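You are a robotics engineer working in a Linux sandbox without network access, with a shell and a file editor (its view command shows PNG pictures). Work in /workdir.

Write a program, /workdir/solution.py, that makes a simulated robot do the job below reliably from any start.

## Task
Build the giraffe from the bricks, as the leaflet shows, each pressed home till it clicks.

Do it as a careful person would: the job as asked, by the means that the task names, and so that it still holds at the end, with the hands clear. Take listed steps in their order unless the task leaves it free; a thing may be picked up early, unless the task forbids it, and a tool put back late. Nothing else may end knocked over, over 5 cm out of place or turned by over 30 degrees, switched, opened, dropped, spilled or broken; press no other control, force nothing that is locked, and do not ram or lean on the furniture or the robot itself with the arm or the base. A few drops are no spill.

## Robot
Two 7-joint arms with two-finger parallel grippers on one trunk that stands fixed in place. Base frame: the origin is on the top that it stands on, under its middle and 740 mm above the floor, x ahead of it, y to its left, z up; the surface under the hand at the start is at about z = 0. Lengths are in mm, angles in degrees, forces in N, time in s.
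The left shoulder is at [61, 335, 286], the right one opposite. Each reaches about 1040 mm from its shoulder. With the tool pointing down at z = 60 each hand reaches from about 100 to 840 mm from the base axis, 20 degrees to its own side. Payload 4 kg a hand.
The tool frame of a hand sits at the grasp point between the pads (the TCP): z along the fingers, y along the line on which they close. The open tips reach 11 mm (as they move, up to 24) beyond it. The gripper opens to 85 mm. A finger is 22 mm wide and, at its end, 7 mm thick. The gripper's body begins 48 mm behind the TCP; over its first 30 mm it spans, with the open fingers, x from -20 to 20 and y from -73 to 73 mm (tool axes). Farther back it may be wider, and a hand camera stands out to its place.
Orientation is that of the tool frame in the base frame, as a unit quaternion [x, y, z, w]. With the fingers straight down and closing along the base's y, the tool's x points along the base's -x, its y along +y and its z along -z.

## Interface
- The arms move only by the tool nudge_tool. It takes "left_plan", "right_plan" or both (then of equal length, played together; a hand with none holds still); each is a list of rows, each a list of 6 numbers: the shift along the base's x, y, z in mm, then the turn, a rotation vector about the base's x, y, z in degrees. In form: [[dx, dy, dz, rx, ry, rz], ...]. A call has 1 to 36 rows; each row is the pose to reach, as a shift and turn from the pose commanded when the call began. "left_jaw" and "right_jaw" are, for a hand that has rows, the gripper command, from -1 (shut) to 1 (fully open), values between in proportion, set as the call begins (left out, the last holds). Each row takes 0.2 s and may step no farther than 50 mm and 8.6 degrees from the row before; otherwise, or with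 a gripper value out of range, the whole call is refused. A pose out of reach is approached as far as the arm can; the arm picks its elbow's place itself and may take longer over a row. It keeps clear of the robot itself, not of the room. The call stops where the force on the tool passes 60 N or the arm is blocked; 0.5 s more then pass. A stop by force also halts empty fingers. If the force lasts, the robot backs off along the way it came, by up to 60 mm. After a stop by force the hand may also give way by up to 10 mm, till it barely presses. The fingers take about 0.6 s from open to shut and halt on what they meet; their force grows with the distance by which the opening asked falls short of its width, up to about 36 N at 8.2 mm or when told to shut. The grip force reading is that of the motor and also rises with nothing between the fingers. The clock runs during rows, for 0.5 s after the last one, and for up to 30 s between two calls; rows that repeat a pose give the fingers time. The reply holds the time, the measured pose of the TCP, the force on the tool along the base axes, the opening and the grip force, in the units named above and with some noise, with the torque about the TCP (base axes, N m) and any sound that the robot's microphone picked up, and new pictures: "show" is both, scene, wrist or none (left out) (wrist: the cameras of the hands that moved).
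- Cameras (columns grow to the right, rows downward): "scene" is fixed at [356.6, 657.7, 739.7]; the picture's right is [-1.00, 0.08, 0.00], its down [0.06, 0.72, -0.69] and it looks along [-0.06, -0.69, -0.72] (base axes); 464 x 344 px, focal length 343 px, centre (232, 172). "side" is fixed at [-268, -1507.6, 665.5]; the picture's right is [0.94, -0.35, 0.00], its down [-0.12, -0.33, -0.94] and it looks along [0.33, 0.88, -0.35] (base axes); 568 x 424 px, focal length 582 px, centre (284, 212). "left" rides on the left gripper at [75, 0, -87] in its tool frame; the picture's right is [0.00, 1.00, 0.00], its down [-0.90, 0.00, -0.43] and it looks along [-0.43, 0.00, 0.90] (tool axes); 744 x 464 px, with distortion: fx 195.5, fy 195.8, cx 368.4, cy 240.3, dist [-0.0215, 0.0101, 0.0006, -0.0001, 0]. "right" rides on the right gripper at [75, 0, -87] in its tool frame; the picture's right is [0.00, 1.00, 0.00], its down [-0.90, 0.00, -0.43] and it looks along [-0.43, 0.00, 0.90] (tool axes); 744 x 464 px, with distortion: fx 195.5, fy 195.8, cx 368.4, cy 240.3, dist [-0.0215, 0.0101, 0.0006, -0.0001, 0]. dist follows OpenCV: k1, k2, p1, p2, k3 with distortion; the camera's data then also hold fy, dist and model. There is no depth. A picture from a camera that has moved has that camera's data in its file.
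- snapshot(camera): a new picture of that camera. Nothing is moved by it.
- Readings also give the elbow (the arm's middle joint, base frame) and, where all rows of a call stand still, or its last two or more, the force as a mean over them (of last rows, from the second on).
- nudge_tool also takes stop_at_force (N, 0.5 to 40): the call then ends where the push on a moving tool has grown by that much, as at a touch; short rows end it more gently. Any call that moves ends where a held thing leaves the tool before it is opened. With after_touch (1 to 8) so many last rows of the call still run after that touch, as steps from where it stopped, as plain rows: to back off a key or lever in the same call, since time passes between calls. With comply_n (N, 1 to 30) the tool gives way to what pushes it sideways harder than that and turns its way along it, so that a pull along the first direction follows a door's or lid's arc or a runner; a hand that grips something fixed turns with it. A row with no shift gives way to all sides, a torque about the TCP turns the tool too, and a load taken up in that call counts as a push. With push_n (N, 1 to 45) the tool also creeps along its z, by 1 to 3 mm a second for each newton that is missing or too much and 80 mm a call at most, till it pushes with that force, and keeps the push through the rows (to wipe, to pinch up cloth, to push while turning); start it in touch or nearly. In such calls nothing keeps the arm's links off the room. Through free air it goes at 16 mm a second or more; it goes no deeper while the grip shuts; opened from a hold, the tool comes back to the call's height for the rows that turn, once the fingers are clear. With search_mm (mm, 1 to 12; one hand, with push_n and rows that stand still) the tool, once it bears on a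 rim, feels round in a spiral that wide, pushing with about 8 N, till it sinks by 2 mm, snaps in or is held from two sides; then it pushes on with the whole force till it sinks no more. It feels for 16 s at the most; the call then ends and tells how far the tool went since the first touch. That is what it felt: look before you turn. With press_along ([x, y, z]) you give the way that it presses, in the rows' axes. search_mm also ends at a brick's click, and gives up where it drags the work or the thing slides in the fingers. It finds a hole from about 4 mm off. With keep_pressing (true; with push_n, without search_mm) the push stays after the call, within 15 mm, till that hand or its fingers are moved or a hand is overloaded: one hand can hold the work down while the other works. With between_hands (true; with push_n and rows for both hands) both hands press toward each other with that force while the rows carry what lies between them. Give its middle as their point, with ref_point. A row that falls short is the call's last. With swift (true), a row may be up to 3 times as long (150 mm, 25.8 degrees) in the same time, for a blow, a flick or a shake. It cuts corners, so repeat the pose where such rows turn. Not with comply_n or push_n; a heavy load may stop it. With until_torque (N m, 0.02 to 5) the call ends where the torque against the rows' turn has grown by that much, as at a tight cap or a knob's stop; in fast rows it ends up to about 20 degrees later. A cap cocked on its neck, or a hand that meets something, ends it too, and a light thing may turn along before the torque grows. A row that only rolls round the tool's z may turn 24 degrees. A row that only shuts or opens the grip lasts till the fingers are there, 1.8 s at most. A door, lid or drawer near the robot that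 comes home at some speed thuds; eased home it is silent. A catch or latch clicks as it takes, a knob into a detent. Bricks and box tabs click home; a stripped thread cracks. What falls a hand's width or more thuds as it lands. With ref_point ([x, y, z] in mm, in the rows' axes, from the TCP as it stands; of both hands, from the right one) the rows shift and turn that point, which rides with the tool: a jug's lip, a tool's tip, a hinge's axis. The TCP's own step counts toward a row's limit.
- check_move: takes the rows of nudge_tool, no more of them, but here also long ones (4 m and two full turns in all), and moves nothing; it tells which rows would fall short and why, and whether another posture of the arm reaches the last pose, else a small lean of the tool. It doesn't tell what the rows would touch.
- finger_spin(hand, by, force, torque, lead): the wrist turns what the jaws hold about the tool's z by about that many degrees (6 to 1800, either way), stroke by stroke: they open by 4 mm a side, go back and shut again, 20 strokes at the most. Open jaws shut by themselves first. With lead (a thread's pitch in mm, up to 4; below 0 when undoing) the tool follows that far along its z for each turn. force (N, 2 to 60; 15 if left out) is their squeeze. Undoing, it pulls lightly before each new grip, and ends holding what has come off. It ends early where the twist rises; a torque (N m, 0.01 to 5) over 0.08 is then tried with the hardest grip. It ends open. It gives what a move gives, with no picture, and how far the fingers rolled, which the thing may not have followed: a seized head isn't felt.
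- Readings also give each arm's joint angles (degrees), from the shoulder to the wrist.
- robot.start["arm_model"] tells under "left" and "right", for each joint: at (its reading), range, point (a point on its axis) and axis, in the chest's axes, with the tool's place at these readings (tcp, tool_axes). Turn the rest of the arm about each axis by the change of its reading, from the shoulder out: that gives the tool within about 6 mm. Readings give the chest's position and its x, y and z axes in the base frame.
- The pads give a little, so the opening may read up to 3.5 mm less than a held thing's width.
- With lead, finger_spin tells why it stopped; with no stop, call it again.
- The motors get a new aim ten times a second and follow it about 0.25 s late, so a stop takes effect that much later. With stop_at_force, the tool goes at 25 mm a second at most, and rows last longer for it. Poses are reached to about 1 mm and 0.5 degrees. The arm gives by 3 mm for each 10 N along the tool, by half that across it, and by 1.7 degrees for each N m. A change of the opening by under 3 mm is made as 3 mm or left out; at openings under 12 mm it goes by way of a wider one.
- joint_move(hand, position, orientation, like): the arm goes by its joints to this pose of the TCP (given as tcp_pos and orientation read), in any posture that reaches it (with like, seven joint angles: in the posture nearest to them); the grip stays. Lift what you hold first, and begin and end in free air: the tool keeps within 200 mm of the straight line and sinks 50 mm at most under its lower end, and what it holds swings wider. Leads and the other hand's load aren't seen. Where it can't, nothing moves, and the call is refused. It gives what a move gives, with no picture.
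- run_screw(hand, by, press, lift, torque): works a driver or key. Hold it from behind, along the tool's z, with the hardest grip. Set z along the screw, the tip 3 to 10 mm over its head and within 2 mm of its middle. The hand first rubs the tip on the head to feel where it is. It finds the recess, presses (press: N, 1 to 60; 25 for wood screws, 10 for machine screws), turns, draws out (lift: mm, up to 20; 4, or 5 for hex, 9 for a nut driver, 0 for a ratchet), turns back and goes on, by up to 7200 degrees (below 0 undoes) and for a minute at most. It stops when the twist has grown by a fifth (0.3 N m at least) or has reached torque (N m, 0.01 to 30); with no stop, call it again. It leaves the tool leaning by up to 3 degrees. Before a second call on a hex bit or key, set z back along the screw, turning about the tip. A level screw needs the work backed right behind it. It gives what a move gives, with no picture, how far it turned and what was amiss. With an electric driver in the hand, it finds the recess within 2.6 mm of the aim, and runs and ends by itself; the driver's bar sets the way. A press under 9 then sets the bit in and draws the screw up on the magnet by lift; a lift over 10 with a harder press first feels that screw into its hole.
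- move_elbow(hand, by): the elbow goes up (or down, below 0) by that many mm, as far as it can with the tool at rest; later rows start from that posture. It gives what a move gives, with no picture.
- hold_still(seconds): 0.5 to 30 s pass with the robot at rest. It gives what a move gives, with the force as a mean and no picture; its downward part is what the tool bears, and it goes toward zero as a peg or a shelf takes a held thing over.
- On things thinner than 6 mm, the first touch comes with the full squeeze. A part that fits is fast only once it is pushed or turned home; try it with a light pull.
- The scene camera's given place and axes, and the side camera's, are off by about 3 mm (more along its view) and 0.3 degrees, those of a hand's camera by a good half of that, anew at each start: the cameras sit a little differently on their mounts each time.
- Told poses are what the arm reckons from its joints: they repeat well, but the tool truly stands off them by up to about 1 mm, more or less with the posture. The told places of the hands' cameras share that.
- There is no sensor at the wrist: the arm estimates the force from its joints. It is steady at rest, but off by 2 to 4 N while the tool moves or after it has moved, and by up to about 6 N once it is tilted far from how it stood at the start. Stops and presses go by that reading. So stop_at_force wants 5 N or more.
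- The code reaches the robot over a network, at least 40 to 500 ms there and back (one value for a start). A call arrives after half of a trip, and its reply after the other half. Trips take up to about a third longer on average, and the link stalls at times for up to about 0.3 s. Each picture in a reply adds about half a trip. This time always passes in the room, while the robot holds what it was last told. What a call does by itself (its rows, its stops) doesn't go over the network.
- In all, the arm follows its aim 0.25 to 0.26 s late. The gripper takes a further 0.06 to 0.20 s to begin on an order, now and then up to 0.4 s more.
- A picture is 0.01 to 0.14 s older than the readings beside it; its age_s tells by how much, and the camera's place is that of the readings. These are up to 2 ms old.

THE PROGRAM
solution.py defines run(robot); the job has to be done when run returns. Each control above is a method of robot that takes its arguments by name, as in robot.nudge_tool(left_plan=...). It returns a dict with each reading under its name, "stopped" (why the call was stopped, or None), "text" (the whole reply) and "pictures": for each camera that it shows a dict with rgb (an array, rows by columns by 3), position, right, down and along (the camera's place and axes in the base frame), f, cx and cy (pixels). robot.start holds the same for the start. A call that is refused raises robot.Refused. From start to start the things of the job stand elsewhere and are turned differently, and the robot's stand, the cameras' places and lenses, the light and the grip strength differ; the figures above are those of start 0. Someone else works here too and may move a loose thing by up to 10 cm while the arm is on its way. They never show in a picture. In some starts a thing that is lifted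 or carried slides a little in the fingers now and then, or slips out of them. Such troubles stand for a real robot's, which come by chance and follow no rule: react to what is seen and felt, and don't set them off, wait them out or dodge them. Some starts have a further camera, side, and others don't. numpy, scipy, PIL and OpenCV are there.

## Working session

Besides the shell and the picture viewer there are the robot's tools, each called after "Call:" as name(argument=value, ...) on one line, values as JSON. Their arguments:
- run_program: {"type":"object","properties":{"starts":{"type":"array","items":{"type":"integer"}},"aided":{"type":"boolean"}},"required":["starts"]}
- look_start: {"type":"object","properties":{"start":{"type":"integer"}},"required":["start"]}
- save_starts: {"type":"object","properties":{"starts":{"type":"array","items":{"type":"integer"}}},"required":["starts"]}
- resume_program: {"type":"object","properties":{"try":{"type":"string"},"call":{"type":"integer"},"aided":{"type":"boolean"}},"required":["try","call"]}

Start 0 reads:
time: 0.0
left_tcp_pos: [442.0, 124.9, 268.2]
left_orientation: [0.001, 1.0, 0.0, 0.0]
left_wrist_force: [0.0, 0.0, 0.0]
left_torque: [0.0, 0.0, 0.0]
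left_grip_width: 85.3
left_gripper_force: 0.1
left_joint angles: [6.8, 22.0, -30.4, 89.8, 11.5, 71.3, 141.0]
left_elbow: [214.0, 317.9, 677.1]
right_tcp_pos: [460.6, -288.5, 319.7]
right_orientation: [-0.001, 1.0, -0.001, 0.0]
right_wrist_force: [0.0, 0.0, 0.0]
right_torque: [0.0, 0.0, 0.0]
right_grip_width: 85.3
right_gripper_force: 0.2
right_joint angles: [-42.5, 34.6, -83.1, 87.5, 34.4, 88.2, 139.7]
right_elbow: [225.0, -496.1, 636.0]
chest position: [0.2, 0.0, 285.8]
chest axes: [[1.0, 0.0004, 0.0], [-0.0004, 1.0, 0.0], [0.0, 0.0, 1.0]]
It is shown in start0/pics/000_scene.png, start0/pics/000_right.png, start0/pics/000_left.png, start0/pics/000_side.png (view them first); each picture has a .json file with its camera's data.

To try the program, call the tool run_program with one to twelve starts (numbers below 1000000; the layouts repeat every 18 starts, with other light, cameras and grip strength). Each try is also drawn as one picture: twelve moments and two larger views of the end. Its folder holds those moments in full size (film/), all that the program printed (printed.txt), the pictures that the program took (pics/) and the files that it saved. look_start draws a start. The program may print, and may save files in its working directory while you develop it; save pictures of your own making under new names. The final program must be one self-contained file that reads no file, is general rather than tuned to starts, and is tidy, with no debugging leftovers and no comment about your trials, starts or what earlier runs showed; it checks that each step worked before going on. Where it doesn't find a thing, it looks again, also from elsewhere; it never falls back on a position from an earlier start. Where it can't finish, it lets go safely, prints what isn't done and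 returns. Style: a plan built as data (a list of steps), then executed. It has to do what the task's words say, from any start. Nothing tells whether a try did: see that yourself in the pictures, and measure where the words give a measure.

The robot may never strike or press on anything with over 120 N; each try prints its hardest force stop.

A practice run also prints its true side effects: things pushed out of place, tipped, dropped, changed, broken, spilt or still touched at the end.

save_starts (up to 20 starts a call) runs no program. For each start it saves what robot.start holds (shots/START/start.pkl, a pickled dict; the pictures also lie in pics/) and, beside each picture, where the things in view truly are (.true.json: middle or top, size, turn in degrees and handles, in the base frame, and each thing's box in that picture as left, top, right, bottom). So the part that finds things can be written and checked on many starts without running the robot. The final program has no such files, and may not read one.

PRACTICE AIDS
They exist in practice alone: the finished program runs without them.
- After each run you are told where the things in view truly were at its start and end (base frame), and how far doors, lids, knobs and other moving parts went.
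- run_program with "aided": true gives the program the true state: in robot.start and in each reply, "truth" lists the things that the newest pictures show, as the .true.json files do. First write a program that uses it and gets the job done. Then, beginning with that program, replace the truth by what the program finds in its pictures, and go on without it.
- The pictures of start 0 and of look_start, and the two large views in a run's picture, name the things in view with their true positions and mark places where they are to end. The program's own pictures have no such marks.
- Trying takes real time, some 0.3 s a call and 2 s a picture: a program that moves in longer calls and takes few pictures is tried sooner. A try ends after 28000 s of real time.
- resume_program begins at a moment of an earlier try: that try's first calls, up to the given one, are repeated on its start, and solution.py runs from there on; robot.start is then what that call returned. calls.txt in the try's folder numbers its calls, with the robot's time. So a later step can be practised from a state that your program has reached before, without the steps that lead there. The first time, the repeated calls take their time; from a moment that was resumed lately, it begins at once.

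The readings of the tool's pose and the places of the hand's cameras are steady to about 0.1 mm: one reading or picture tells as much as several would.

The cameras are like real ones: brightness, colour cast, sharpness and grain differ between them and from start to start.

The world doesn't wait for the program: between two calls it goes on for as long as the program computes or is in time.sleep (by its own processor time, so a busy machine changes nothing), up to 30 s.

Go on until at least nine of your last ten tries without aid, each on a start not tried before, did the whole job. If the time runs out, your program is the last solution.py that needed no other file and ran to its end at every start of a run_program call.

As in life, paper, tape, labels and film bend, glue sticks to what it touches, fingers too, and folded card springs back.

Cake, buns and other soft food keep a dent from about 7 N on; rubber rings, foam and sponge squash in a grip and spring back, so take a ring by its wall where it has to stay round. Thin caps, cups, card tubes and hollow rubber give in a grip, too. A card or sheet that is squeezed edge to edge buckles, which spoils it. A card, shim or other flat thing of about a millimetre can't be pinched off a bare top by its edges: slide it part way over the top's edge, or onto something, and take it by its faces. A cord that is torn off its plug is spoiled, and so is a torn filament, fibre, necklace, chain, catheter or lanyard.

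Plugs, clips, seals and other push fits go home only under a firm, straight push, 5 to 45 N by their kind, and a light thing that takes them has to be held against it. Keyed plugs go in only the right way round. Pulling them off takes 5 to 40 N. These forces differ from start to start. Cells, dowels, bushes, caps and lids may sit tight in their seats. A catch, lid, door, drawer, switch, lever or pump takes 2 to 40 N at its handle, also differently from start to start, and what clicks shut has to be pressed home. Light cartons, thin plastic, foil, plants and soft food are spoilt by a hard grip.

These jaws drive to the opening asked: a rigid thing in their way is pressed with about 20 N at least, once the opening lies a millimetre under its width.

```bash
cd /workdir; ls -laR . | head -50; for f in start0/pics/*.json; do echo $f; cat $f; echo; done; nproc; free -g; python3 -V; pip list 2>/dev/null
```

```text
.:
total 16
drwxr-xr-x  4 agent agent 4096 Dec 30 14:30 .
drwxr-xr-x 22 root  root  4096 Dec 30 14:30 ..
drwxr-xr-x  2 agent agent 4096 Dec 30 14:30 pics
drwxr-xr-x  3 agent agent 4096 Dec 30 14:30 start0

./pics:
total 8
drwxr-xr-x 2 agent agent 4096 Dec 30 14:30 .
drwxr-xr-x 4 agent agent 4096 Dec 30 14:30 ..

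./start0:
total 12
drwxr-xr-x 3 agent agent 4096 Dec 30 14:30 .
drwxr-xr-x 4 agent agent 4096 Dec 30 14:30 ..
drwxr-xr-x 2 agent agent 4096 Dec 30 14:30 pics

./start0/pics:
total 1572
drwxr-xr-x 2 agent agent   4096 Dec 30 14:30 .
drwxr-xr-x 3 agent agent   4096 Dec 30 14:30 ..
-rw-r--r-- 1 agent agent    272 Jan  1  1970 000_left.json
-rw-r--r-- 1 agent agent 442611 Jan  1  1970 000_left.png
-rw-r--r-- 1 agent agent    271 Jan  1  1970 000_right.json
-rw-r--r-- 1 agent agent 478654 Jan  1  1970 000_right.png
-rw-r--r-- 1 agent agent    194 Jan  1  1970 000_scene.json
-rw-r--r-- 1 agent agent 283329 Jan  1  1970 000_scene.png
-rw-r--r-- 1 agent agent    198 Jan  1  1970 000_side.json
-rw-r--r-- 1 agent agent 369739 Jan  1  1970 000_side.png
start0/pics/000_left.json
{"position": [366.2, 125.3, 355.5], "right": [0.0015, 1.0, 0.0005], "down": [0.9031, -0.0014, 0.4295], "along": [0.4295, -0.0002, -0.9031], "f": 195.5, "cx": 368.4, "cy": 240.3, "fy": 195.8, "dist": [-0.0215, 0.0101, 0.0006, -0.0001, 0], "model": "radial", "age_s": 0.047}
start0/pics/000_right.json
{"position": [385.4, -289.0, 406.7], "right": [-0.0018, 1.0, -0.0005], "down": [0.9033, 0.0019, 0.429], "along": [0.429, 0.0002, -0.9033], "f": 195.5, "cx": 368.4, "cy": 240.3, "fy": 195.8, "dist": [-0.0215, 0.0101, 0.0006, -0.0001, 0], "model": "radial", "age_s": 0.019}
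start0/pics/000_scene.json
{"position": [356.6, 657.7, 739.7], "right": [-0.9966, 0.0822, 0.0], "down": [0.0591, 0.717, -0.6946], "along": [-0.0571, -0.6922, -0.7194], "f": 342.8, "cx": 232.0, "cy": 172.0, "age_s": 0.072}
start0/pics/000_side.json
{"position": [-268.0, -1507.6, 665.5], "right": [0.9355, -0.3533, 0.0], "down": [-0.1243, -0.3292, -0.9361], "along": [0.3307, 0.8757, -0.3519], "f": 582.5, "cx": 284.0, "cy": 212.0, "age_s": 0.081}
2
               total        used        free      shared  buff/cache   available
Mem:               3           0           3           0           0           3
Swap:              0           0           0
Python 3.13.15
```

View /workdir/start0/pics/000_scene.png

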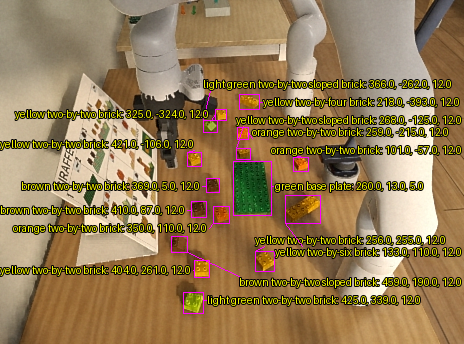

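View /workdir/start0/pics/000_right.png

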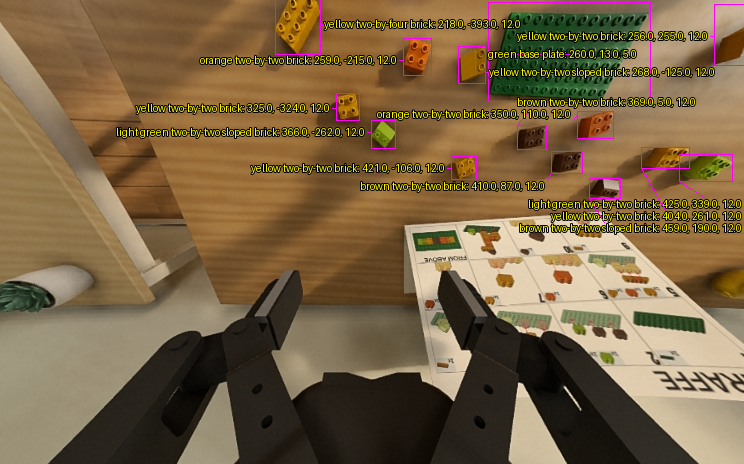

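View /workdir/start0/pics/000_left.png

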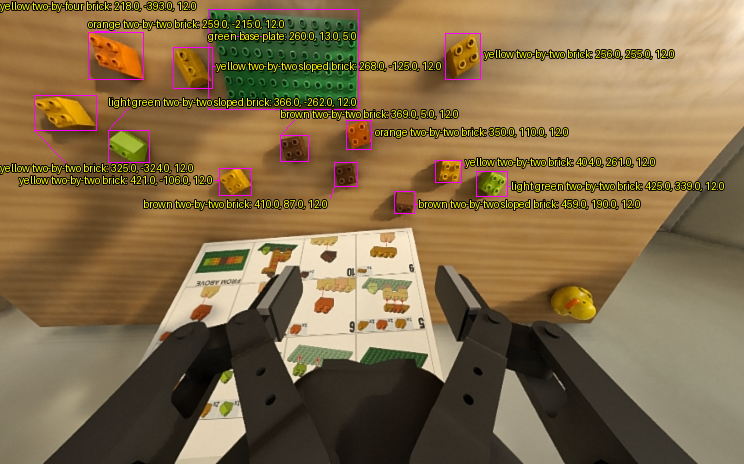

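View /workdir/start0/pics/000_side.png

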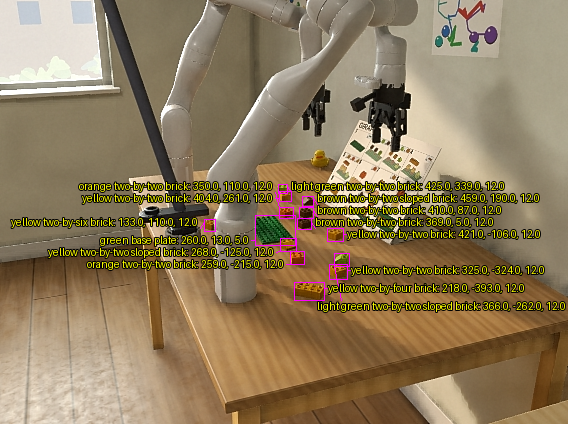

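Call:
save_starts(starts=[0,1,2,3,4,5,6,7,8,9,10,11,12,13,14,15,16,17])

```text
shots/0: start.pkl, pics/000_scene.true.json, pics/000_right.true.json, pics/000_left.true.json, pics/000_side.true.json
shots/1: start.pkl, pics/000_scene.true.json, pics/000_right.true.json, pics/000_left.true.json, pics/000_side.true.json
shots/2: start.pkl, pics/000_scene.true.json, pics/000_right.true.json, pics/000_left.true.json, pics/000_side.true.json
shots/3: start.pkl, pics/000_scene.true.json, pics/000_right.true.json, pics/000_left.true.json, pics/000_side.true.json
shots/4: start.pkl, pics/000_scene.true.json, pics/000_right.true.json, pics/000_left.true.json, pics/000_side.true.json
shots/5: start.pkl, pics/000_scene.true.json, pics/000_right.true.json, pics/000_left.true.json, pics/000_side.true.json
shots/6: start.pkl, pics/000_scene.true.json, pics/000_right.true.json, pics/000_left.true.json, pics/000_side.true.json
shots/7: start.pkl, pics/000_scene.true.json, pics/000_right.true.json, pics/000_left.true.json, pics/000_side.true.json
shots/8: start.pkl, pics/000_scene.true.json, pics/000_right.true.json, pics/000_left.true.json, pics/000_side.true.json
shots/9: start.pkl, pics/000_scene.true.json, pics/000_right.true.json, pics/000_left.true.json, pics/000_side.true.json
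shots/10: start.pkl, pics/000_scene.true.json, pics/000_right.true.json, pics/000_left.true.json, pics/000_side.true.json
shots/11: start.pkl, pics/000_scene.true.json, pics/000_right.true.json, pics/000_left.true.json, pics/000_side.true.json
shots/12: start.pkl, pics/000_scene.true.json, pics/000_right.true.json, pics/000_left.true.json, pics/000_side.true.json
shots/13: start.pkl, pics/000_scene.true.json, pics/000_right.true.json, pics/000_left.true.json, pics/000_side.true.json
shots/14: start.pkl, pics/000_scene.true.json, pics/000_right.true.json, pics/000_left.true.json, pics/000_side.true.json
shots/15: start.pkl, pics/000_scene.true.json, pics/000_right.true.json, pics/000_left.true.json, pics/000_side.true.json
shots/16: start.pkl, pics/000_scene.true.json, pics/000_right.true.json, pics/000_left.true.json, pics/000_side.true.json
shots/17: start.pkl, pics/000_scene.true.json, pics/000_right.true.json, pics/000_left.true.json, pics/000_side.true.json
```

```bash
cd /workdir; ls -la shots/0 shots/0/pics; cat shots/0/pics/000_scene.true.json; echo; python3 -c "
import pickle
s=pickle.load(open('shots/0/start.pkl','rb'))
for k,v in s.items():
    if k=='pictures':
        for c,p in v.items(): print(c,{a:(b.shape if hasattr(b,'shape') and a=='rgb' else b) for a,b in p.items()})
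    else: print(k,v)
import cv2,scipy,numpy,PIL
print(cv2.__version__,scipy.__version__,numpy.__version__,PIL.__version__)
"; python3 -c "import numba" ; python3 -c "import matplotlib"; python3 -c "import sklearn"; python3 -c "import torch"; which gcc cc g++
```

```text
shots/0:
total 3216
drwxr-xr-x  3 agent agent    4096 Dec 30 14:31 .
drwxr-xr-x 20 agent agent    4096 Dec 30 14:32 ..
drwxr-xr-x  2 agent agent    4096 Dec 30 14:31 pics
-rw-r--r--  1 agent agent 3277904 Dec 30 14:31 start.pkl

shots/0/pics:
total 1544
drwxr-xr-x 2 agent agent   4096 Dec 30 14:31 .
drwxr-xr-x 3 agent agent   4096 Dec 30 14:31 ..
-rw-r--r-- 1 agent agent    272 Jan  1  1970 000_left.json
-rw-r--r-- 1 agent agent 434503 Jan  1  1970 000_left.png
-rw-r--r-- 1 agent agent   2826 Jan  1  1970 000_left.true.json
-rw-r--r-- 1 agent agent    271 Jan  1  1970 000_right.json
-rw-r--r-- 1 agent agent 468374 Jan  1  1970 000_right.png
-rw-r--r-- 1 agent agent   2827 Jan  1  1970 000_right.true.json
-rw-r--r-- 1 agent agent    194 Jan  1  1970 000_scene.json
-rw-r--r-- 1 agent agent 263969 Jan  1  1970 000_scene.png
-rw-r--r-- 1 agent agent   2896 Jan  1  1970 000_scene.true.json
-rw-r--r-- 1 agent agent    198 Jan  1  1970 000_side.json
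-rw-r--r-- 1 agent agent 362030 Jan  1  1970 000_side.png
-rw-r--r-- 1 agent agent   2839 Jan  1  1970 000_side.true.json
{"time_s": 0.0, "things": [{"name": "green base plate", "centre": [260.0, 13.0, 5.0], "size": [192.0, 96.0, 11.0], "yaw": 87.0, "tilt": 0, "foot_top_z": [0.0, 11.0], "box": [233, 161, 271, 215]}, {"name": "brown two-by-two brick", "centre": [369.0, 5.0, 12.0], "size": [32.0, 32.0, 23.0], "yaw": -170.0, "tilt": 0, "foot_top_z": [0.0, 23.0], "box": [206, 178, 219, 192]}, {"name": "brown two-by-two brick", "centre": [410.0, 87.0, 12.0], "size": [32.0, 32.0, 23.0], "yaw": 101.0, "tilt": 0, "foot_top_z": [0.0, 23.0], "box": [191, 201, 206, 217]}, {"name": "light green two-by-two brick", "centre": [425.0, 339.0, 12.0], "size": [32.0, 32.0, 23.0], "yaw": -22.0, "tilt": 0, "foot_top_z": [0.0, 23.0], "box": [183, 292, 203, 313]}, {"name": "yellow two-by-two brick", "centre": [421.0, -106.0, 12.0], "size": [32.0, 32.0, 23.0], "yaw": -155.0, "tilt": 0, "foot_top_z": [0.0, 23.0], "box": [187, 152, 201, 166]}, {"name": "yellow two-by-two brick", "centre": [256.0, 255.0, 12.0], "size": [32.0, 32.0, 23.0], "yaw": -152.0, "tilt": 0, "foot_top_z": [0.0, 23.0], "box": [255, 251, 274, 271]}, {"name": "light green two-by-two sloped brick", "centre": [366.0, -262.0, 12.0], "size": [32.0, 32.0, 23.0], "yaw": 142.0, "tilt": 0, "foot_top_z": [0.0, 23.0], "box": [203, 120, 217, 132]}, {"name": "yellow two-by-six brick", "centre": [133.0, 110.0, 12.0], "size": [96.0, 32.0, 23.0], "yaw": 30.0, "tilt": 0, "foot_top_z": [0.0, 23.0], "box": [285, 195, 320, 223]}, {"name": "yellow two-by-two sloped brick", "centre": [268.0, -125.0, 12.0], "size": [32.0, 32.0, 23.0], "yaw": -74.0, "tilt": 0, "foot_top_z": [0.0, 23.0], "box": [236, 148, 250, 159]}, {"name": "orange two-by-two brick",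 "centre": [259.0, -215.0, 12.0], "size": [32.0, 32.0, 23.0], "yaw": 76.0, "tilt": 0, "foot_top_z": [0.0, 23.0], "box": [237, 127, 248, 139]}, {"name": "yellow two-by-two brick", "centre": [404.0, 261.0, 12.0], "size": [32.0, 32.0, 23.0], "yaw": -3.0, "tilt": 0, "foot_top_z": [0.0, 23.0], "box": [194, 260, 209, 277]}, {"name": "orange two-by-two brick", "centre": [101.0, -57.0, 12.0], "size": [32.0, 32.0, 23.0], "yaw": 17.0, "tilt": 0, "foot_top_z": [0.0, 23.0], "box": [293, 157, 308, 171]}, {"name": "yellow two-by-two brick", "centre": [325.0, -324.0, 12.0], "size": [32.0, 32.0, 23.0], "yaw": -80.0, "tilt": 0, "foot_top_z": [0.0, 23.0], "box": [215, 109, 226, 120]}, {"name": "orange two-by-two brick", "centre": [350.0, 110.0, 12.0], "size": [32.0, 32.0, 23.0], "yaw": -73.0, "tilt": 0, "foot_top_z": [0.0, 23.0], "box": [213, 206, 229, 223]}, {"name": "yellow two-by-four brick", "centre": [218.0, -393.0, 12.0], "size": [64.0, 32.0, 23.0], "yaw": -42.0, "tilt": 0, "foot_top_z": [0.0, 23.0], "box": [239, 94, 259, 109]}, {"name": "brown two-by-two sloped brick", "centre": [459.0, 190.0, 12.0], "size": [32.0, 32.0, 23.0], "yaw": 172.0, "tilt": 0, "foot_top_z": [0.0, 23.0], "box": [171, 236, 187, 252]}]}
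stopped None
text time: 0.0
left_tcp_pos: [442.0, 124.9, 268.2]
left_orientation: [0.001, 1.0, 0.0, 0.0]
left_wrist_force: [0.0, 0.0, 0.0]
left_torque: [0.0, 0.0, 0.0]
left_grip_width: 85.3
left_gripper_force: 0.1
left_joint angles: [6.8, 22.0, -30.4, 89.8, 11.5, 71.3, 141.0]
left_elbow: [214.0, 317.9, 677.1]
right_tcp_pos: [460.6, -288.5, 319.7]
right_orientation: [-0.001, 1.0, -0.001, 0.0]
right_wrist_force: [0.0, 0.0, 0.0]
right_torque: [0.0, 0.0, 0.0]
right_grip_width: 85.3
right_gripper_force: 0.2
right_joint angles: [-42.5, 34.6, -83.1, 87.5, 34.4, 88.2, 139.7]
right_elbow: [225.0, -496.1, 636.0]
chest position: [0.2, 0.0, 285.8]
chest axes: [[1.0, 0.0004, 0.0], [-0.0004, 1.0, 0.0], [0.0, 0.0, 1.0]]
time 0.0
left_tcp_pos [442.0, 124.9, 268.2]
left_orientation [0.001, 1.0, 0.0, 0.0]
left_wrist_force [0.0, 0.0, 0.0]
left_torque [0.0, 0.0, 0.0]
left_grip_width 85.3
left_gripper_force 0.1
left_joint angles [6.8, 22.0, -30.4, 89.8, 11.5, 71.3, 141.0]
left_elbow [214.0, 317.9, 677.1]
right_tcp_pos [460.6, -288.5, 319.7]
right_orientation [-0.001, 1.0, -0.001, 0.0]
right_wrist_force [0.0, 0.0, 0.0]
right_torque [0.0, 0.0, 0.0]
right_grip_width 85.3
right_gripper_force 0.2
right_joint angles [-42.5, 34.6, -83.1, 87.5, 34.4, 88.2, 139.7]
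right_elbow [225.0, -496.1, 636.0]
chest position [0.2, 0.0, 285.8]
chest axes [[1.0, 0.0004, 0.0], [-0.0004, 1.0, 0.0], [0.0, 0.0, 1.0]]
scene {'position': array([356.6, 657.7, 739.7]), 'right': array([-0.9966,  0.0822,  0.    ]), 'down': array([ 0.0591,  0.717 , -0.6946]), 'along': array([-0.0571, -0.6922, -0.7194]), 'f': 342.8, 'cx': 232.0, 'cy': 172.0, 'age_s': 0.072, 'rgb': (344, 464, 3)}
right {'position': array([ 385.4, -289. ,  406.7]), 'right': array([-1.8e-03,  1.0e+00, -5.0e-04]), 'down': array([0.9033, 0.0019, 0.429 ]), 'along': array([ 4.290e-01,  2.000e-04, -9.033e-01]), 'f': 195.5, 'cx': 368.4, 'cy': 240.3, 'fy': 195.8, 'dist': array([-0.0215,  0.0101,  0.0006, -0.0001,  0.    ]), 'model': 'radial', 'age_s': 0.019, 'rgb': (464, 744, 3)}
left {'position': array([366.2, 125.3, 355.5]), 'right': array([1.5e-03, 1.0e+00, 5.0e-04]), 'down': array([ 0.9031, -0.0014,  0.4295]), 'along': array([ 4.295e-01, -2.000e-04, -9.031e-01]), 'f': 195.5, 'cx': 368.4, 'cy': 240.3, 'fy': 195.8, 'dist': array([-0.0215,  0.0101,  0.0006, -0.0001,  0.    ]), 'model': 'radial', 'age_s': 0.047, 'rgb': (464, 744, 3)}
side {'position': array([ -268. , -1507.6,   665.5]), 'right': array([ 0.9355, -0.3533,  0.    ]), 'down': array([-0.1243, -0.3292, -0.9361]), 'along': array([ 0.3307,  0.8757, -0.3519]), 'f': 582.5, 'cx': 284.0, 'cy': 212.0, 'age_s': 0.081, 'rgb': (424, 568, 3)}
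arm_model {'left': {'at': [6.82, 22.04, -30.36, 89.76, 11.55, 71.33, 141.04], 'range': [[-175.0, 175.0], [-126.0, 126.0], [-175.0, 175.0], [2.0, 145.0], [-175.0, 175.0], [-117.0, 117.0], [-175.0, 175.0]], 'point': [[60.0, 330.0, -128.3], [60.6, 335.3, 0.0], [139.8, 332.3, 195.0], [214.5, 317.8, 391.3], [364.2, 188.2, 325.8], [442.1, 124.9, 291.9], [442.0, 124.7, 124.5]], 'axis': [[0.0, 0.0, -1.0], [0.1188, 0.9929, 0.0], [0.3725, -0.0446, 0.9269], [0.5677, 0.8011, -0.1897], [0.7357, -0.5971, -0.3198], [0.6302, 0.7764, 0.0], [0.0002, -0.0002, -1.0]], 'slides': [False, False, False, False, False, False, False], 'tcp': [442.0, 124.7, -17.6], 'tool_axes': [[-1.0, 0.0018, -0.0002], [0.0018, 1.0, -0.0002], [0.0002, -0.0002, -1.0]]}, 'right': {'at': [-42.53, 34.62, -83.1, 87.49, 34.38, 88.21, 139.7], 'range': [[-175.0, 175.0], [-126.0, 126.0], [-175.0, 175.0], [2.0, 145.0], [-175.0, 175.0], [-117.0, 117.0], [-175.0, 175.0]], 'point': [[60.0, -330.0, -128.3], [56.4, -334.0, 0.0], [140.1, -419.5, 173.2], [224.9, -496.2, 349.9], [380.3, -357.2, 346.8], [460.9, -288.5, 343.4], [460.7, -288.5, 175.9]], 'axis': [[0.0, 0.0, 1.0], [0.676, 0.7369, 0.0], [-0.4187, 0.3841, -0.8229], [-0.5209, 0.6408, 0.564], [-0.7615, -0.6473, 0.0322], [-0.6477, 0.7619, -0.0005], [0.0004, 0.001, 1.0]], 'slides': [False, False, False, False, False, False, False], 'tcp': [460.6, -288.6, 33.9], 'tool_axes': [[-1.0, -0.0012, 0.0004], [-0.0012, 1.0, -0.001], [-0.0004, -0.001, -1.0]]}}
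4.12.0 1.16.1 2.3.5 12.3.0Traceback (most recent call last):
  File "<string>", line 1, in <module>
    import numba
ModuleNotFoundError: No module named 'numba'
Traceback (most recent call last):
  File "<string>", line 1, in <module>
    import matplotlib
ModuleNotFoundError: No module named 'matplotlib'
Traceback (most recent call last):
  File "<string>", line 1, in <module>
    import sklearn
ModuleNotFoundError: No module named 'sklearn'
Traceback (most recent call last):
  File "<string>", line 1, in <module>
    import torch
ModuleNotFoundError: No module named 'torch'
which: no gcc in (/usr/local/sbin:/usr/local/bin:/usr/sbin:/usr/bin:/sbin:/bin)
which: no cc in (/usr/local/sbin:/usr/local/bin:/usr/sbin:/usr/bin:/sbin:/bin)
which: no g++ in (/usr/local/sbin:/usr/local/bin:/usr/sbin:/usr/bin:/sbin:/bin)
```

```bash
cd /workdir; mkdir -p dev view; cat > dev/mont.py <<'E'
import cv2,numpy as np,sys
def mont(ims,cols):
    h=max(i.shape[0] for i in ims);w=max(i.shape[1] for i in ims)
    rows=(len(ims)+cols-1)//cols
    o=np.zeros((rows*h,cols*w,3),np.uint8)
    for k,i in enumerate(ims):
        o[k//cols*h:k//cols*h+i.shape[0],k%cols*w:k%cols*w+i.shape[1]]=i
    return o
E
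python3 -c "
import sys;sys.path.insert(0,'dev')
from mont import *
import json,collections,glob
cv2.imwrite('view/a.png',mont([cv2.imread(f'shots/{s}/pics/000_scene.png') for s in range(9)],3))
cv2.imwrite('view/b.png',mont([cv2.imread(f'shots/{s}/pics/000_scene.png') for s in range(9,18)],3))
for s in range(18):
    T={}
    for f in glob.glob(f'shots/{s}/pics/*.true.json'):
        for t in json.load(open(f))['things']:
            T[(t['name'],tuple(t['centre']))]=t
    c=collections.Counter(k[0] for k in T)
    pl=[t for t in T.values() if 'plate' in t['name']][0]
    print(s,len(T),pl['centre'],pl['yaw'],pl['size'],sorted((k.replace('two-by-two','22').replace(' brick',''),v) for k,v in c.items() if 'plate' not in k), {t['tilt'] for t in T.values()})
"
```

```text
0 16 [260.0, 13.0, 5.0] 87.0 [192.0, 96.0, 11.0] [('brown 22', 2), ('brown 22 sloped', 1), ('light green 22', 1), ('light green 22 sloped', 1), ('orange 22', 3), ('yellow 22', 4), ('yellow 22 sloped', 1), ('yellow two-by-four', 1), ('yellow two-by-six', 1)] {0}
1 16 [222.0, 6.0, 5.0] 82.0 [192.0, 96.0, 11.0] [('brown 22', 2), ('brown 22 sloped', 1), ('light green 22', 1), ('light green 22 sloped', 1), ('orange 22', 3), ('yellow 22', 4), ('yellow 22 sloped', 1), ('yellow two-by-four', 1), ('yellow two-by-six', 1)] {0}
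2 16 [229.0, -5.0, 5.0] 81.0 [192.0, 96.0, 11.0] [('brown 22', 2), ('brown 22 sloped', 1), ('light green 22', 1), ('light green 22 sloped', 1), ('orange 22', 3), ('yellow 22', 4), ('yellow 22 sloped', 1), ('yellow two-by-four', 1), ('yellow two-by-six', 1)] {0}
3 16 [252.0, 42.0, 5.0] 92.0 [192.0, 96.0, 11.0] [('brown 22', 2), ('brown 22 sloped', 1), ('light green 22', 1), ('light green 22 sloped', 1), ('orange 22', 3), ('yellow 22', 4), ('yellow 22 sloped', 1), ('yellow two-by-four', 1), ('yellow two-by-six', 1)] {0}
4 16 [278.0, 102.0, 5.0] 90.0 [192.0, 96.0, 11.0] [('brown 22', 2), ('brown 22 sloped', 1), ('light green 22', 1), ('light green 22 sloped', 1), ('orange 22', 3), ('yellow 22', 4), ('yellow 22 sloped', 1), ('yellow two-by-four', 1), ('yellow two-by-six', 1)] {0}
5 16 [215.0, -176.0, 5.0] 93.0 [192.0, 96.0, 11.0] [('brown 22', 2), ('brown 22 sloped', 1), ('light green 22', 1), ('light green 22 sloped', 1), ('orange 22', 3), ('yellow 22', 4), ('yellow 22 sloped', 1), ('yellow two-by-four', 1), ('yellow two-by-six', 1)] {0}
6 16 [137.0, -88.0, 5.0] 72.0 [192.0, 96.0, 11.0] [('brown 22', 2), ('brown 22 sloped', 1), ('light green 22', 1), ('light green 22 sloped', 1), ('orange 22', 3), ('yellow 22', 4), ('yellow 22 sloped', 1), ('yellow two-by-four', 1), ('yellow two-by-six', 1)] {0}
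7 16 [237.0, -120.0, 5.0] 88.0 [192.0, 96.0, 11.0] [('brown 22', 2), ('brown 22 sloped', 1), ('light green 22', 1), ('light green 22 sloped', 1), ('orange 22', 3), ('yellow 22', 4), ('yellow 22 sloped', 1), ('yellow two-by-four', 1), ('yellow two-by-six', 1)] {0}
8 16 [217.0, -5.0, 5.0] 0.0 [192.0, 96.0, 11.0] [('brown 22', 2), ('brown 22 sloped', 1), ('light green 22', 1), ('light green 22 sloped', 1), ('orange 22', 3), ('yellow 22', 4), ('yellow 22 sloped', 1), ('yellow two-by-four', 1), ('yellow two-by-six', 1)] {0}
9 16 [280.0, -179.0, 5.0] -87.0 [192.0, 96.0, 11.0] [('brown 22', 2), ('brown 22 sloped', 1), ('light green 22', 1), ('light green 22 sloped', 1), ('orange 22', 3), ('yellow 22', 4), ('yellow 22 sloped', 1), ('yellow two-by-four', 1), ('yellow two-by-six', 1)] {0}
10 16 [420.0, -57.0, 5.0] -169.0 [192.0, 96.0, 11.0] [('brown 22', 2), ('brown 22 sloped', 1), ('light green 22', 1), ('light green 22 sloped', 1), ('orange 22', 3), ('yellow 22', 4), ('yellow 22 sloped', 1), ('yellow two-by-four', 1), ('yellow two-by-six', 1)] {0}
11 16 [212.0, 46.0, 5.0] -107.0 [192.0, 96.0, 11.0] [('brown 22', 2), ('brown 22 sloped', 1), ('light green 22', 1), ('light green 22 sloped', 1), ('orange 22', 3), ('yellow 22', 4), ('yellow 22 sloped', 1), ('yellow two-by-four', 1), ('yellow two-by-six', 1)] {0}
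12 16 [278.0, 17.0, 5.0] 91.0 [192.0, 96.0, 11.0] [('brown 22', 2), ('brown 22 sloped', 1), ('light green 22', 1), ('light green 22 sloped', 1), ('orange 22', 3), ('yellow 22', 4), ('yellow 22 sloped', 1), ('yellow two-by-four', 1), ('yellow two-by-six', 1)] {0}
13 16 [260.0, -24.0, 5.0] -174.0 [192.0, 96.0, 11.0] [('brown 22', 2), ('brown 22 sloped', 1), ('light green 22', 1), ('light green 22 sloped', 1), ('orange 22', 3), ('yellow 22', 4), ('yellow 22 sloped', 1), ('yellow two-by-four', 1), ('yellow two-by-six', 1)] {0}
14 16 [185.0, -30.0, 5.0] 166.0 [192.0, 96.0, 11.0] [('brown 22', 2), ('brown 22 sloped', 1), ('light green 22', 1), ('light green 22 sloped', 1), ('orange 22', 3), ('yellow 22', 4), ('yellow 22 sloped', 1), ('yellow two-by-four', 1), ('yellow two-by-six', 1)] {0}
15 16 [216.0, -33.0, 5.0] -70.0 [192.0, 96.0, 11.0] [('brown 22', 2), ('brown 22 sloped', 1), ('light green 22', 1), ('light green 22 sloped', 1), ('orange 22', 3), ('yellow 22', 4), ('yellow 22 sloped', 1), ('yellow two-by-four', 1), ('yellow two-by-six', 1)] {0}
16 16 [401.0, 119.0, 5.0] -118.0 [192.0, 96.0, 11.0] [('brown 22', 2), ('brown 22 sloped', 1), ('light green 22', 1), ('light green 22 sloped', 1), ('orange 22', 3), ('yellow 22', 4), ('yellow 22 sloped', 1), ('yellow two-by-four', 1), ('yellow two-by-six', 1)] {0}
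17 16 [384.0, 96.0, 5.0] 174.0 [192.0, 96.0, 11.0] [('brown 22', 2), ('brown 22 sloped', 1), ('light green 22', 1), ('light green 22 sloped', 1), ('orange 22', 3), ('yellow 22', 4), ('yellow 22 sloped', 1), ('yellow two-by-four', 1), ('yellow two-by-six', 1)] {0}
```

View /workdir/view/a.png

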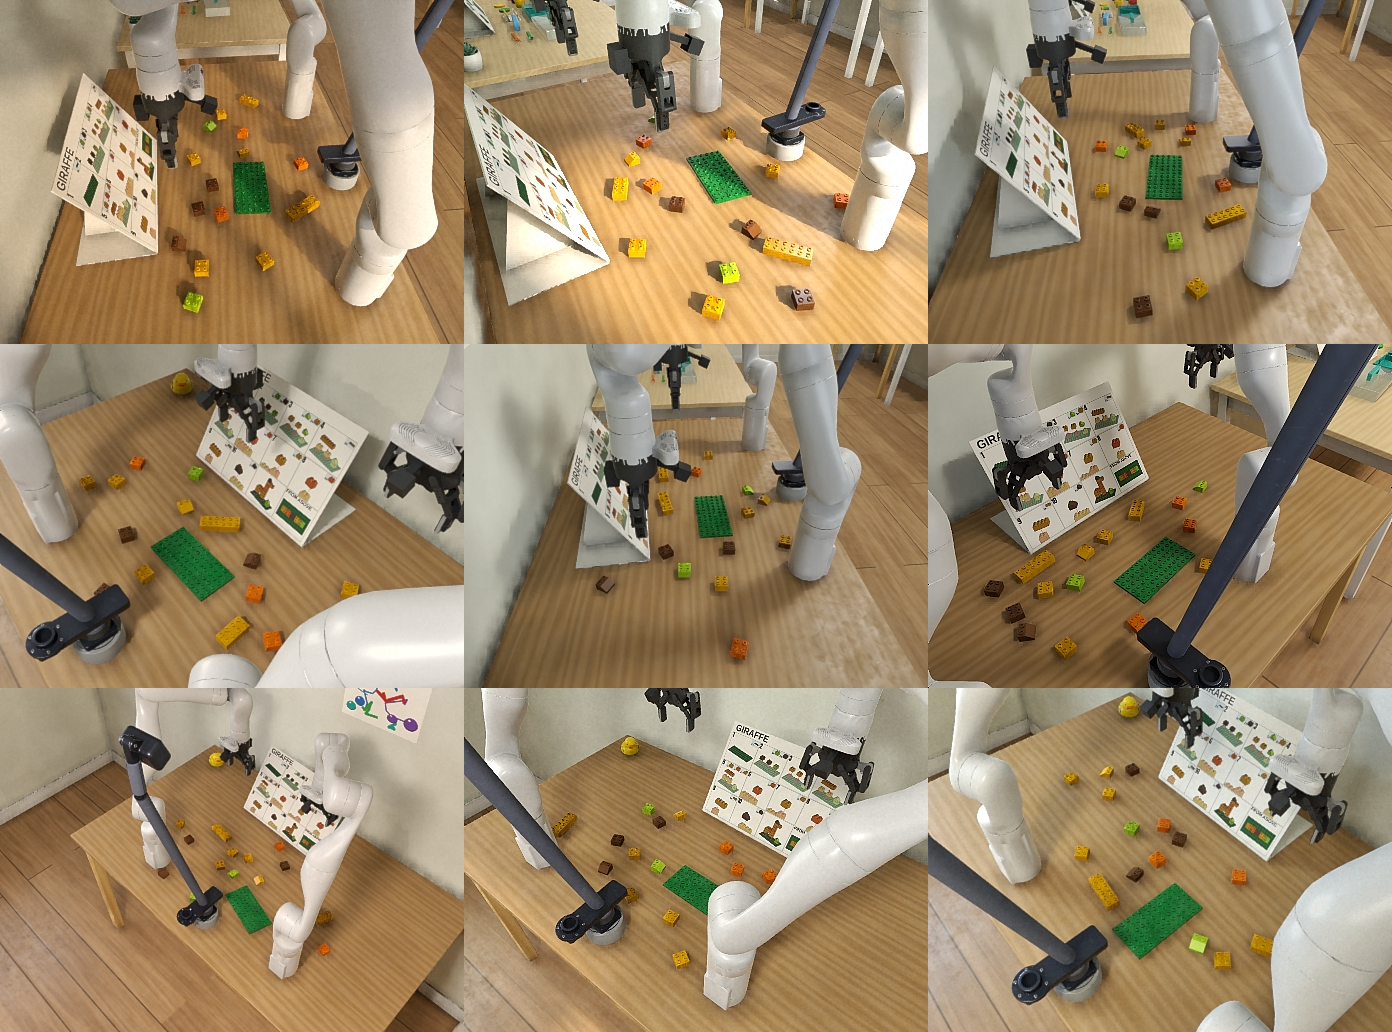

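View /workdir/view/b.png

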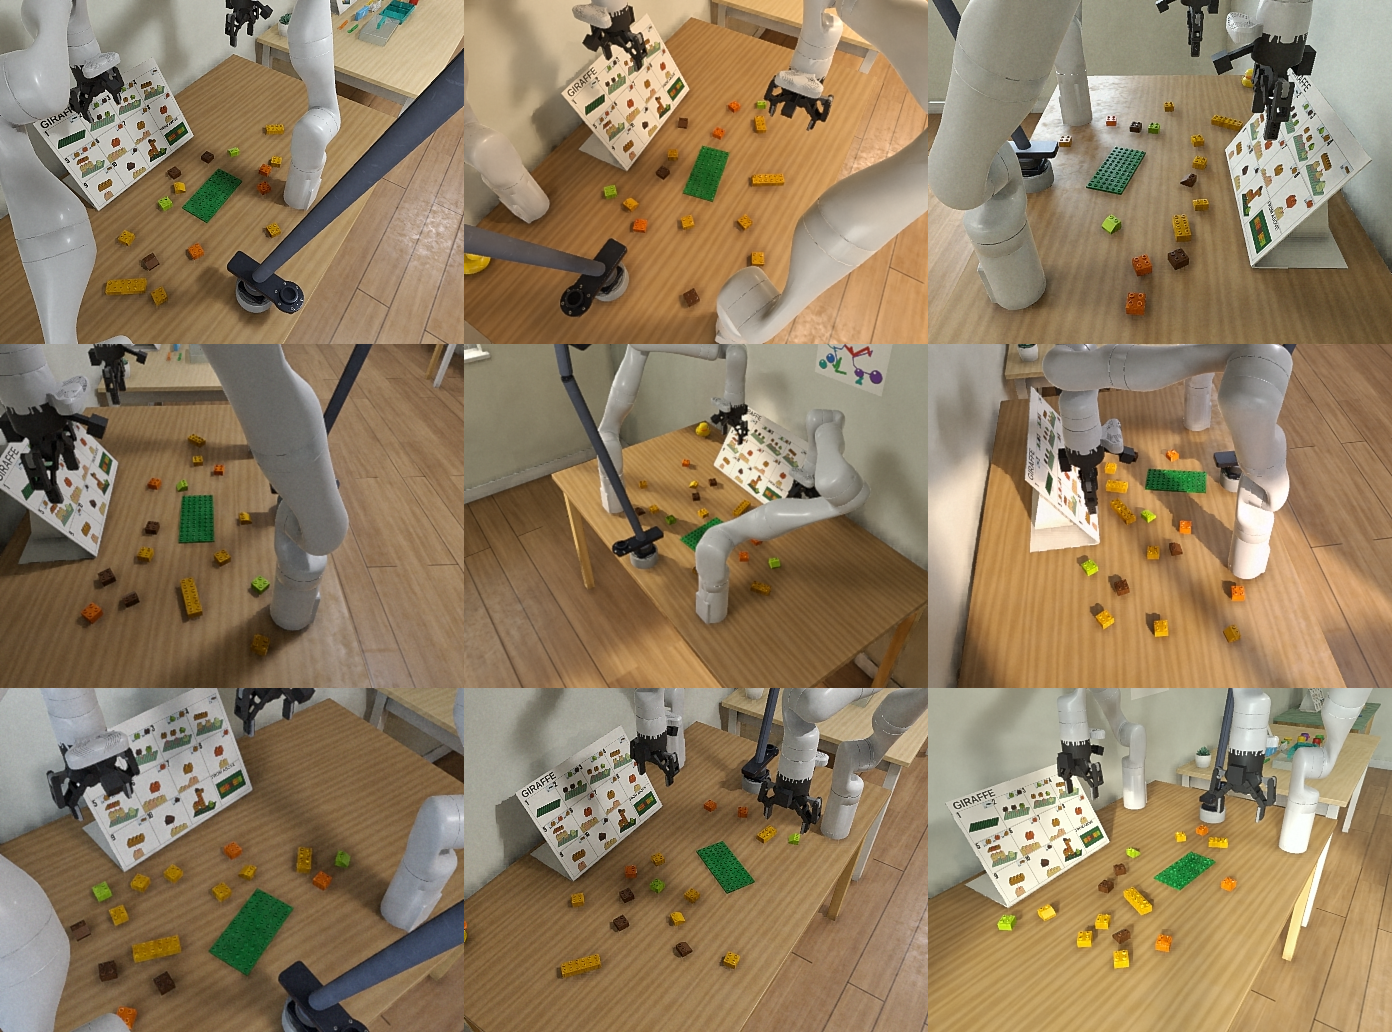

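```bash
cd /workdir; python3 -c "
import pickle,numpy as np,cv2,json,glob
s=pickle.load(open('shots/0/start.pkl','rb'))
def ray(p,u,v):
    d=p['right']*(u-p['cx'])/p['f']+p['down']*(v-p['cy'])/p['f']+p['along'];return p['position'],d/np.linalg.norm(d)
def hit(p,u,v,z=0):
    o,d=ray(p,u,v);return o+d*(z-o[2])/d[2]
def tri(rs):
    A=np.zeros((3,3));b=np.zeros(3)
    for o,d in rs:
        M=np.eye(3)-np.outer(d,d);A+=M;b+=M@o
    return np.linalg.solve(A,b)
P=s['pictures']
print(hit(P['left'],204,243),hit(P['left'],411,228))
print(tri([ray(P['scene'],82,73),ray(P['right'],434,398)]))
print(tri([ray(P['scene'],51,192),ray(P['side'],360,118)]))
for st in range(18):
    s=pickle.load(open(f'shots/{st}/start.pkl','rb'))
    T={}
    for f in glob.glob(f'shots/{st}/pics/*.true.json'):
        for t in json.load(open(f))['things']:
            T[(t['name'],tuple(t['centre']))]=t
    C=np.array([t['centre'] for t in T.values()])
    D=np.linalg.norm(C[:,None]-C[None],axis=2)+np.eye(len(C))*999
    print(st,s['left_tcp_pos'],s['right_tcp_pos'],s['left_orientation'],s['chest position'],s['chest axes'][0],s['arm_model']['left']['point'][0],s['arm_model']['right']['point'][0],list(s['pictures']),s['pictures']['left']['rgb'].shape,s['pictures']['left']['f'],s['pictures']['left']['dist'],C.min(0),C.max(0),D.min().round())
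"
```

```text
[ 540.74852962 -207.84286665    0.        ] [508.78319112 208.55113553   0.        ]
[ 688.49340573 -201.17038877  262.02166506]
[655.08633164 223.52589774 268.64312736]
0 [442.0, 124.9, 268.2] [460.6, -288.5, 319.7] [0.001, 1.0, 0.0, 0.0] [0.2, 0.0, 285.8] [1.0, 0.0004, 0.0] [60.0, 330.0, -128.3] [60.0, -330.0, -128.3] ['scene', 'right', 'left', 'side'] (464, 744, 3) 195.5 [-0.0215  0.0101  0.0006 -0.0001  0.    ] [ 101. -393.    5.] [459. 339.  12.] 64.0
1 [442.2, 126.6, 304.3] [470.0, -272.3, 296.7] [-0.001, 1.0, 0.0, 0.0] [0.1, 0.0, 285.8] [1.0, 0.0004, 0.0] [60.0, 330.0, -128.3] [60.0, -330.0, -128.3] ['scene', 'right', 'left', 'side'] (464, 744, 3) 195.5 [-0.0215  0.0101  0.0006 -0.0001  0.    ] [  27. -323.    5.] [496. 394.  12.] 77.0
2 [454.6, 70.4, 276.0] [482.5, -249.9, 289.8] [-0.001, 1.0, 0.0, 0.0] [0.1, -0.1, 285.7] [1.0, 0.0004, 0.0] [60.0, 330.0, -128.3] [60.0, -330.0, -128.3] ['scene', 'right', 'left', 'side'] (464, 744, 3) 195.5 [-0.0215  0.0101  0.0006 -0.0001  0.    ] [  84. -271.    5.] [404. 397.  12.] 67.0
3 [443.7, 118.8, 245.8] [455.7, -296.6, 333.8] [0.001, 1.0, 0.0, -0.001] [-0.0, -0.0, 285.5] [1.0, 0.0004, 0.0] [60.0, 330.0, -128.3] [60.0, -330.0, -128.3] ['scene', 'right', 'left', 'side'] (464, 744, 3) 195.5 [-0.0215  0.0101  0.0006 -0.0001  0.    ] [  57. -268.    5.] [469. 418.  12.] 77.0
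4 [456.4, 385.2, 244.5] [374.3, -39.3, 312.1] [0.0, 1.0, 0.0, 0.001] [-0.0, 0.1, 285.9] [1.0, 0.0, 0.0] [60.0, 330.0, -128.3] [60.0, -330.0, -128.3] ['scene', 'right', 'left', 'side'] (464, 744, 3) 195.5 [-0.0215  0.0101  0.0006 -0.0001  0.    ] [  92. -327.    5.] [571. 545.  12.] 70.0
5 [376.8, -4.8, 247.7] [440.0, -610.4, 264.7] [-0.002, 1.0, 0.0, 0.0] [-0.1, -0.1, 286.0] [1.0, 0.0004, 0.0] [60.0, 330.0, -128.3] [60.0, -330.0, -128.3] ['scene', 'right', 'left', 'side'] (464, 744, 3) 195.5 [-0.0215  0.0101  0.0006 -0.0001  0.    ] [ 126. -488.    5.] [439. 139.  12.] 59.0
6 [466.3, 278.7, 258.3] [443.6, -120.8, 290.3] [0.0, 1.0, 0.0, 0.0] [0.1, 0.1, 285.7] [1.0, 0.0, 0.0] [60.0, 330.0, -128.3] [60.0, -330.0, -128.3] ['scene', 'right', 'left', 'side'] (464, 744, 3) 195.5 [-0.0215  0.0101  0.0006 -0.0001  0.    ] [  20. -395.    5.] [443. 407.  12.] 64.0
7 [443.8, 120.8, 335.8] [441.0, -317.5, 312.6] [-0.001, 1.0, 0.0, 0.0] [-0.0, -0.0, 285.9] [1.0, 0.0004, 0.0] [60.0, 330.0, -128.3] [60.0, -330.0, -128.3] ['scene', 'right', 'left', 'side'] (464, 744, 3) 195.5 [-0.0215  0.0101  0.0006 -0.0001  0.    ] [  45. -328.    5.] [448. 387.  12.] 75.0
8 [486.9, 241.5, 238.2] [439.7, -134.9, 265.3] [0.0, 1.0, 0.0, 0.001] [-0.0, -0.1, 285.9] [1.0, 0.0004, 0.0] [60.0, 330.0, -128.3] [60.0, -330.0, -128.3] ['scene', 'right', 'left', 'side'] (464, 744, 3) 195.5 [-0.0215  0.0101  0.0006 -0.0001  0.    ] [ 166. -213.    5.] [495. 521.  12.] 62.0
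9 [539.8, -62.1, 291.2] [434.4, -538.1, 321.6] [-0.002, 1.0, -0.001, 0.0] [-0.0, 0.1, 285.9] [1.0, 0.0, 0.0] [60.0, 330.0, -128.3] [60.0, -330.0, -128.3] ['scene', 'right', 'left', 'side'] (464, 744, 3) 195.5 [-0.0215  0.0101  0.0006 -0.0001  0.    ] [  57. -546.    5.] [433. 186.  12.] 56.0
10 [416.9, 194.6, 327.6] [487.8, -240.0, 282.2] [0.0, 1.0, 0.0, 0.0] [-0.1, 0.0, 285.7] [1.0, -0.0004, 0.0] [60.0, 330.0, -128.3] [60.0, -330.0, -128.3] ['scene', 'right', 'left', 'side'] (464, 744, 3) 195.5 [-0.0215  0.0101  0.0006 -0.0001  0.    ] [  68. -308.    5.] [777. 159.  12.] 76.0
11 [415.2, 197.0, 283.2] [500.1, -215.3, 295.7] [-0.001, 1.0, 0.0, 0.0] [0.0, 0.1, 285.8] [1.0, 0.0004, 0.0] [60.0, 330.0, -128.3] [60.0, -330.0, -128.3] ['scene', 'right', 'left', 'side'] (464, 744, 3) 195.5 [-0.0215  0.0101  0.0006 -0.0001  0.    ] [  47. -371.    5.] [543. 396.  12.] 59.0
12 [472.9, 267.5, 331.4] [491.1, -231.3, 261.3] [0.0, 1.0, 0.001, 0.0] [-0.1, -0.0, 285.7] [1.0, 0.0004, 0.0] [60.0, 330.0, -128.3] [60.0, -330.0, -128.3] ['scene', 'right', 'left', 'side'] (464, 744, 3) 195.5 [-0.0215  0.0101  0.0006 -0.0001  0.    ] [ 122. -390.    5.] [498. 410.  12.] 85.0
13 [451.6, 85.9, 308.6] [423.2, -341.2, 263.2] [0.0, 1.0, 0.0, 0.0] [0.0, 0.0, 285.7] [1.0, 0.0004, 0.0] [60.0, 330.0, -128.3] [60.0, -330.0, -128.3] ['scene', 'right', 'left', 'side'] (464, 744, 3) 195.5 [-0.0215  0.0101  0.0006 -0.0001  0.    ] [ 119. -351.    5.] [472. 411.  12.] 56.0
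14 [437.5, 322.5, 310.3] [456.1, -57.8, 253.0] [0.0, 1.0, 0.0, 0.001] [0.0, -0.1, 285.8] [1.0, 0.0, 0.0] [60.0, 330.0, -128.3] [60.0, -330.0, -128.3] ['scene', 'right', 'left', 'side'] (464, 744, 3) 195.5 [-0.0215  0.0101  0.0006 -0.0001  0.    ] [ 105. -165.    5.] [473. 530.  12.] 64.0
15 [439.3, 135.6, 299.9] [410.9, -207.4, 342.3] [0.0, 1.0, -0.001, 0.001] [-0.1, -0.0, 285.8] [1.0, 0.0004, 0.0] [60.0, 330.0, -128.3] [60.0, -330.0, -128.3] ['scene', 'right', 'left', 'side'] (464, 744, 3) 195.5 [-0.0215  0.0101  0.0006 -0.0001  0.    ] [ 203. -323.    5.] [490. 275.  12.] 70.0
16 [450.9, 303.9, 317.8] [452.0, -83.9, 286.1] [-0.001, 1.0, 0.0, 0.0] [0.1, 0.1, 285.9] [1.0, 0.0, 0.0] [60.0, 330.0, -128.3] [60.0, -330.0, -128.3] ['scene', 'right', 'left', 'side'] (464, 744, 3) 195.5 [-0.0215  0.0101  0.0006 -0.0001  0.    ] [ 163. -155.    5.] [900. 308.  12.] 88.0
17 [469.8, 273.4, 269.1] [516.0, -172.4, 238.9] [0.0, 1.0, 0.001, -0.001] [-0.1, -0.0, 285.9] [1.0, 0.0, 0.0] [60.0, 330.0, -128.3] [60.0, -330.0, -128.3] ['scene', 'right', 'left', 'side'] (464, 744, 3) 195.5 [-0.0215  0.0101  0.0006 -0.0001  0.    ] [ 135. -155.    5.] [839. 240.  12.] 66.0
```

```bash
cd /workdir; cat > dev/lib.py <<'E'
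import numpy as np, cv2, pickle, time
from scipy.spatial.transform import Rotation as Rot
def pose(r,h):
    return np.array(r[h+'_tcp_pos'],float), Rot.from_quat(r[h+'_orientation'])
DOWN=Rot.from_quat([0,1,0,0])
def down(yaw=0,pitch=0):
    return Rot.from_euler('z',yaw,degrees=True)*Rot.from_euler('y',-pitch,degrees=True)*DOWN
class Arm:
    def __init__(s,robot,h):
        s.robot=robot;s.h=h;s.p,s.R=pose(robot.start,h)
    def go(s,p,R=None,step=40,rstep=8,hold=0,**kw):
        p=np.array(p,float);R=s.R if R is None else R
        d=p-s.p;rv=(R*s.R.inv()).as_rotvec(degrees=True)
        n=int(max(1,np.ceil(np.linalg.norm(d)/step),np.ceil(np.linalg.norm(rv)/rstep)))
        rows=[list(np.r_[d,rv]*(i+1)/n) for i in range(n)]
        rows+=[rows[-1]]*hold
        if 'jaw' in kw: kw[s.h+'_jaw']=kw.pop('jaw')
        r=s.robot.nudge_tool(**{s.h+'_plan':rows},**kw)
        s.p,s.R=p,R
        return r
E
cat dev/lib.py > solution.py; cat >> solution.py <<'E'
def run(robot):
    print([a for a in dir(robot) if not a.startswith('_')])
    L=Arm(robot,'left')
    o=np.array([525,0,0.]);u=np.array([-32,416,0.]);u/=np.linalg.norm(u);v=np.array([146,11,264.]);v/=np.linalg.norm(v)
    n=np.cross(v,u);print(n)
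    R=down(4.4,35)
    cam=R.apply([75,0,-87])
    r=L.go([380,100,300],R)
    out=[]
    for d,a,b in [(330,0,220),(165,150,290),(165,0,290),(165,-150,290),(165,-150,205),(165,0,205),(165,150,205),(165,150,130),(165,0,130),(165,-150,130)]:
        c=o+u*a+v*b+n*d
        t=time.time()
        r=L.go(c-cam,R,hold=2,show='wrist')
        print(time.time()-t,r['text'])
        out.append(r)
    pickle.dump(out,open('out.pkl','wb'))
E
```

```text
(no output)
```

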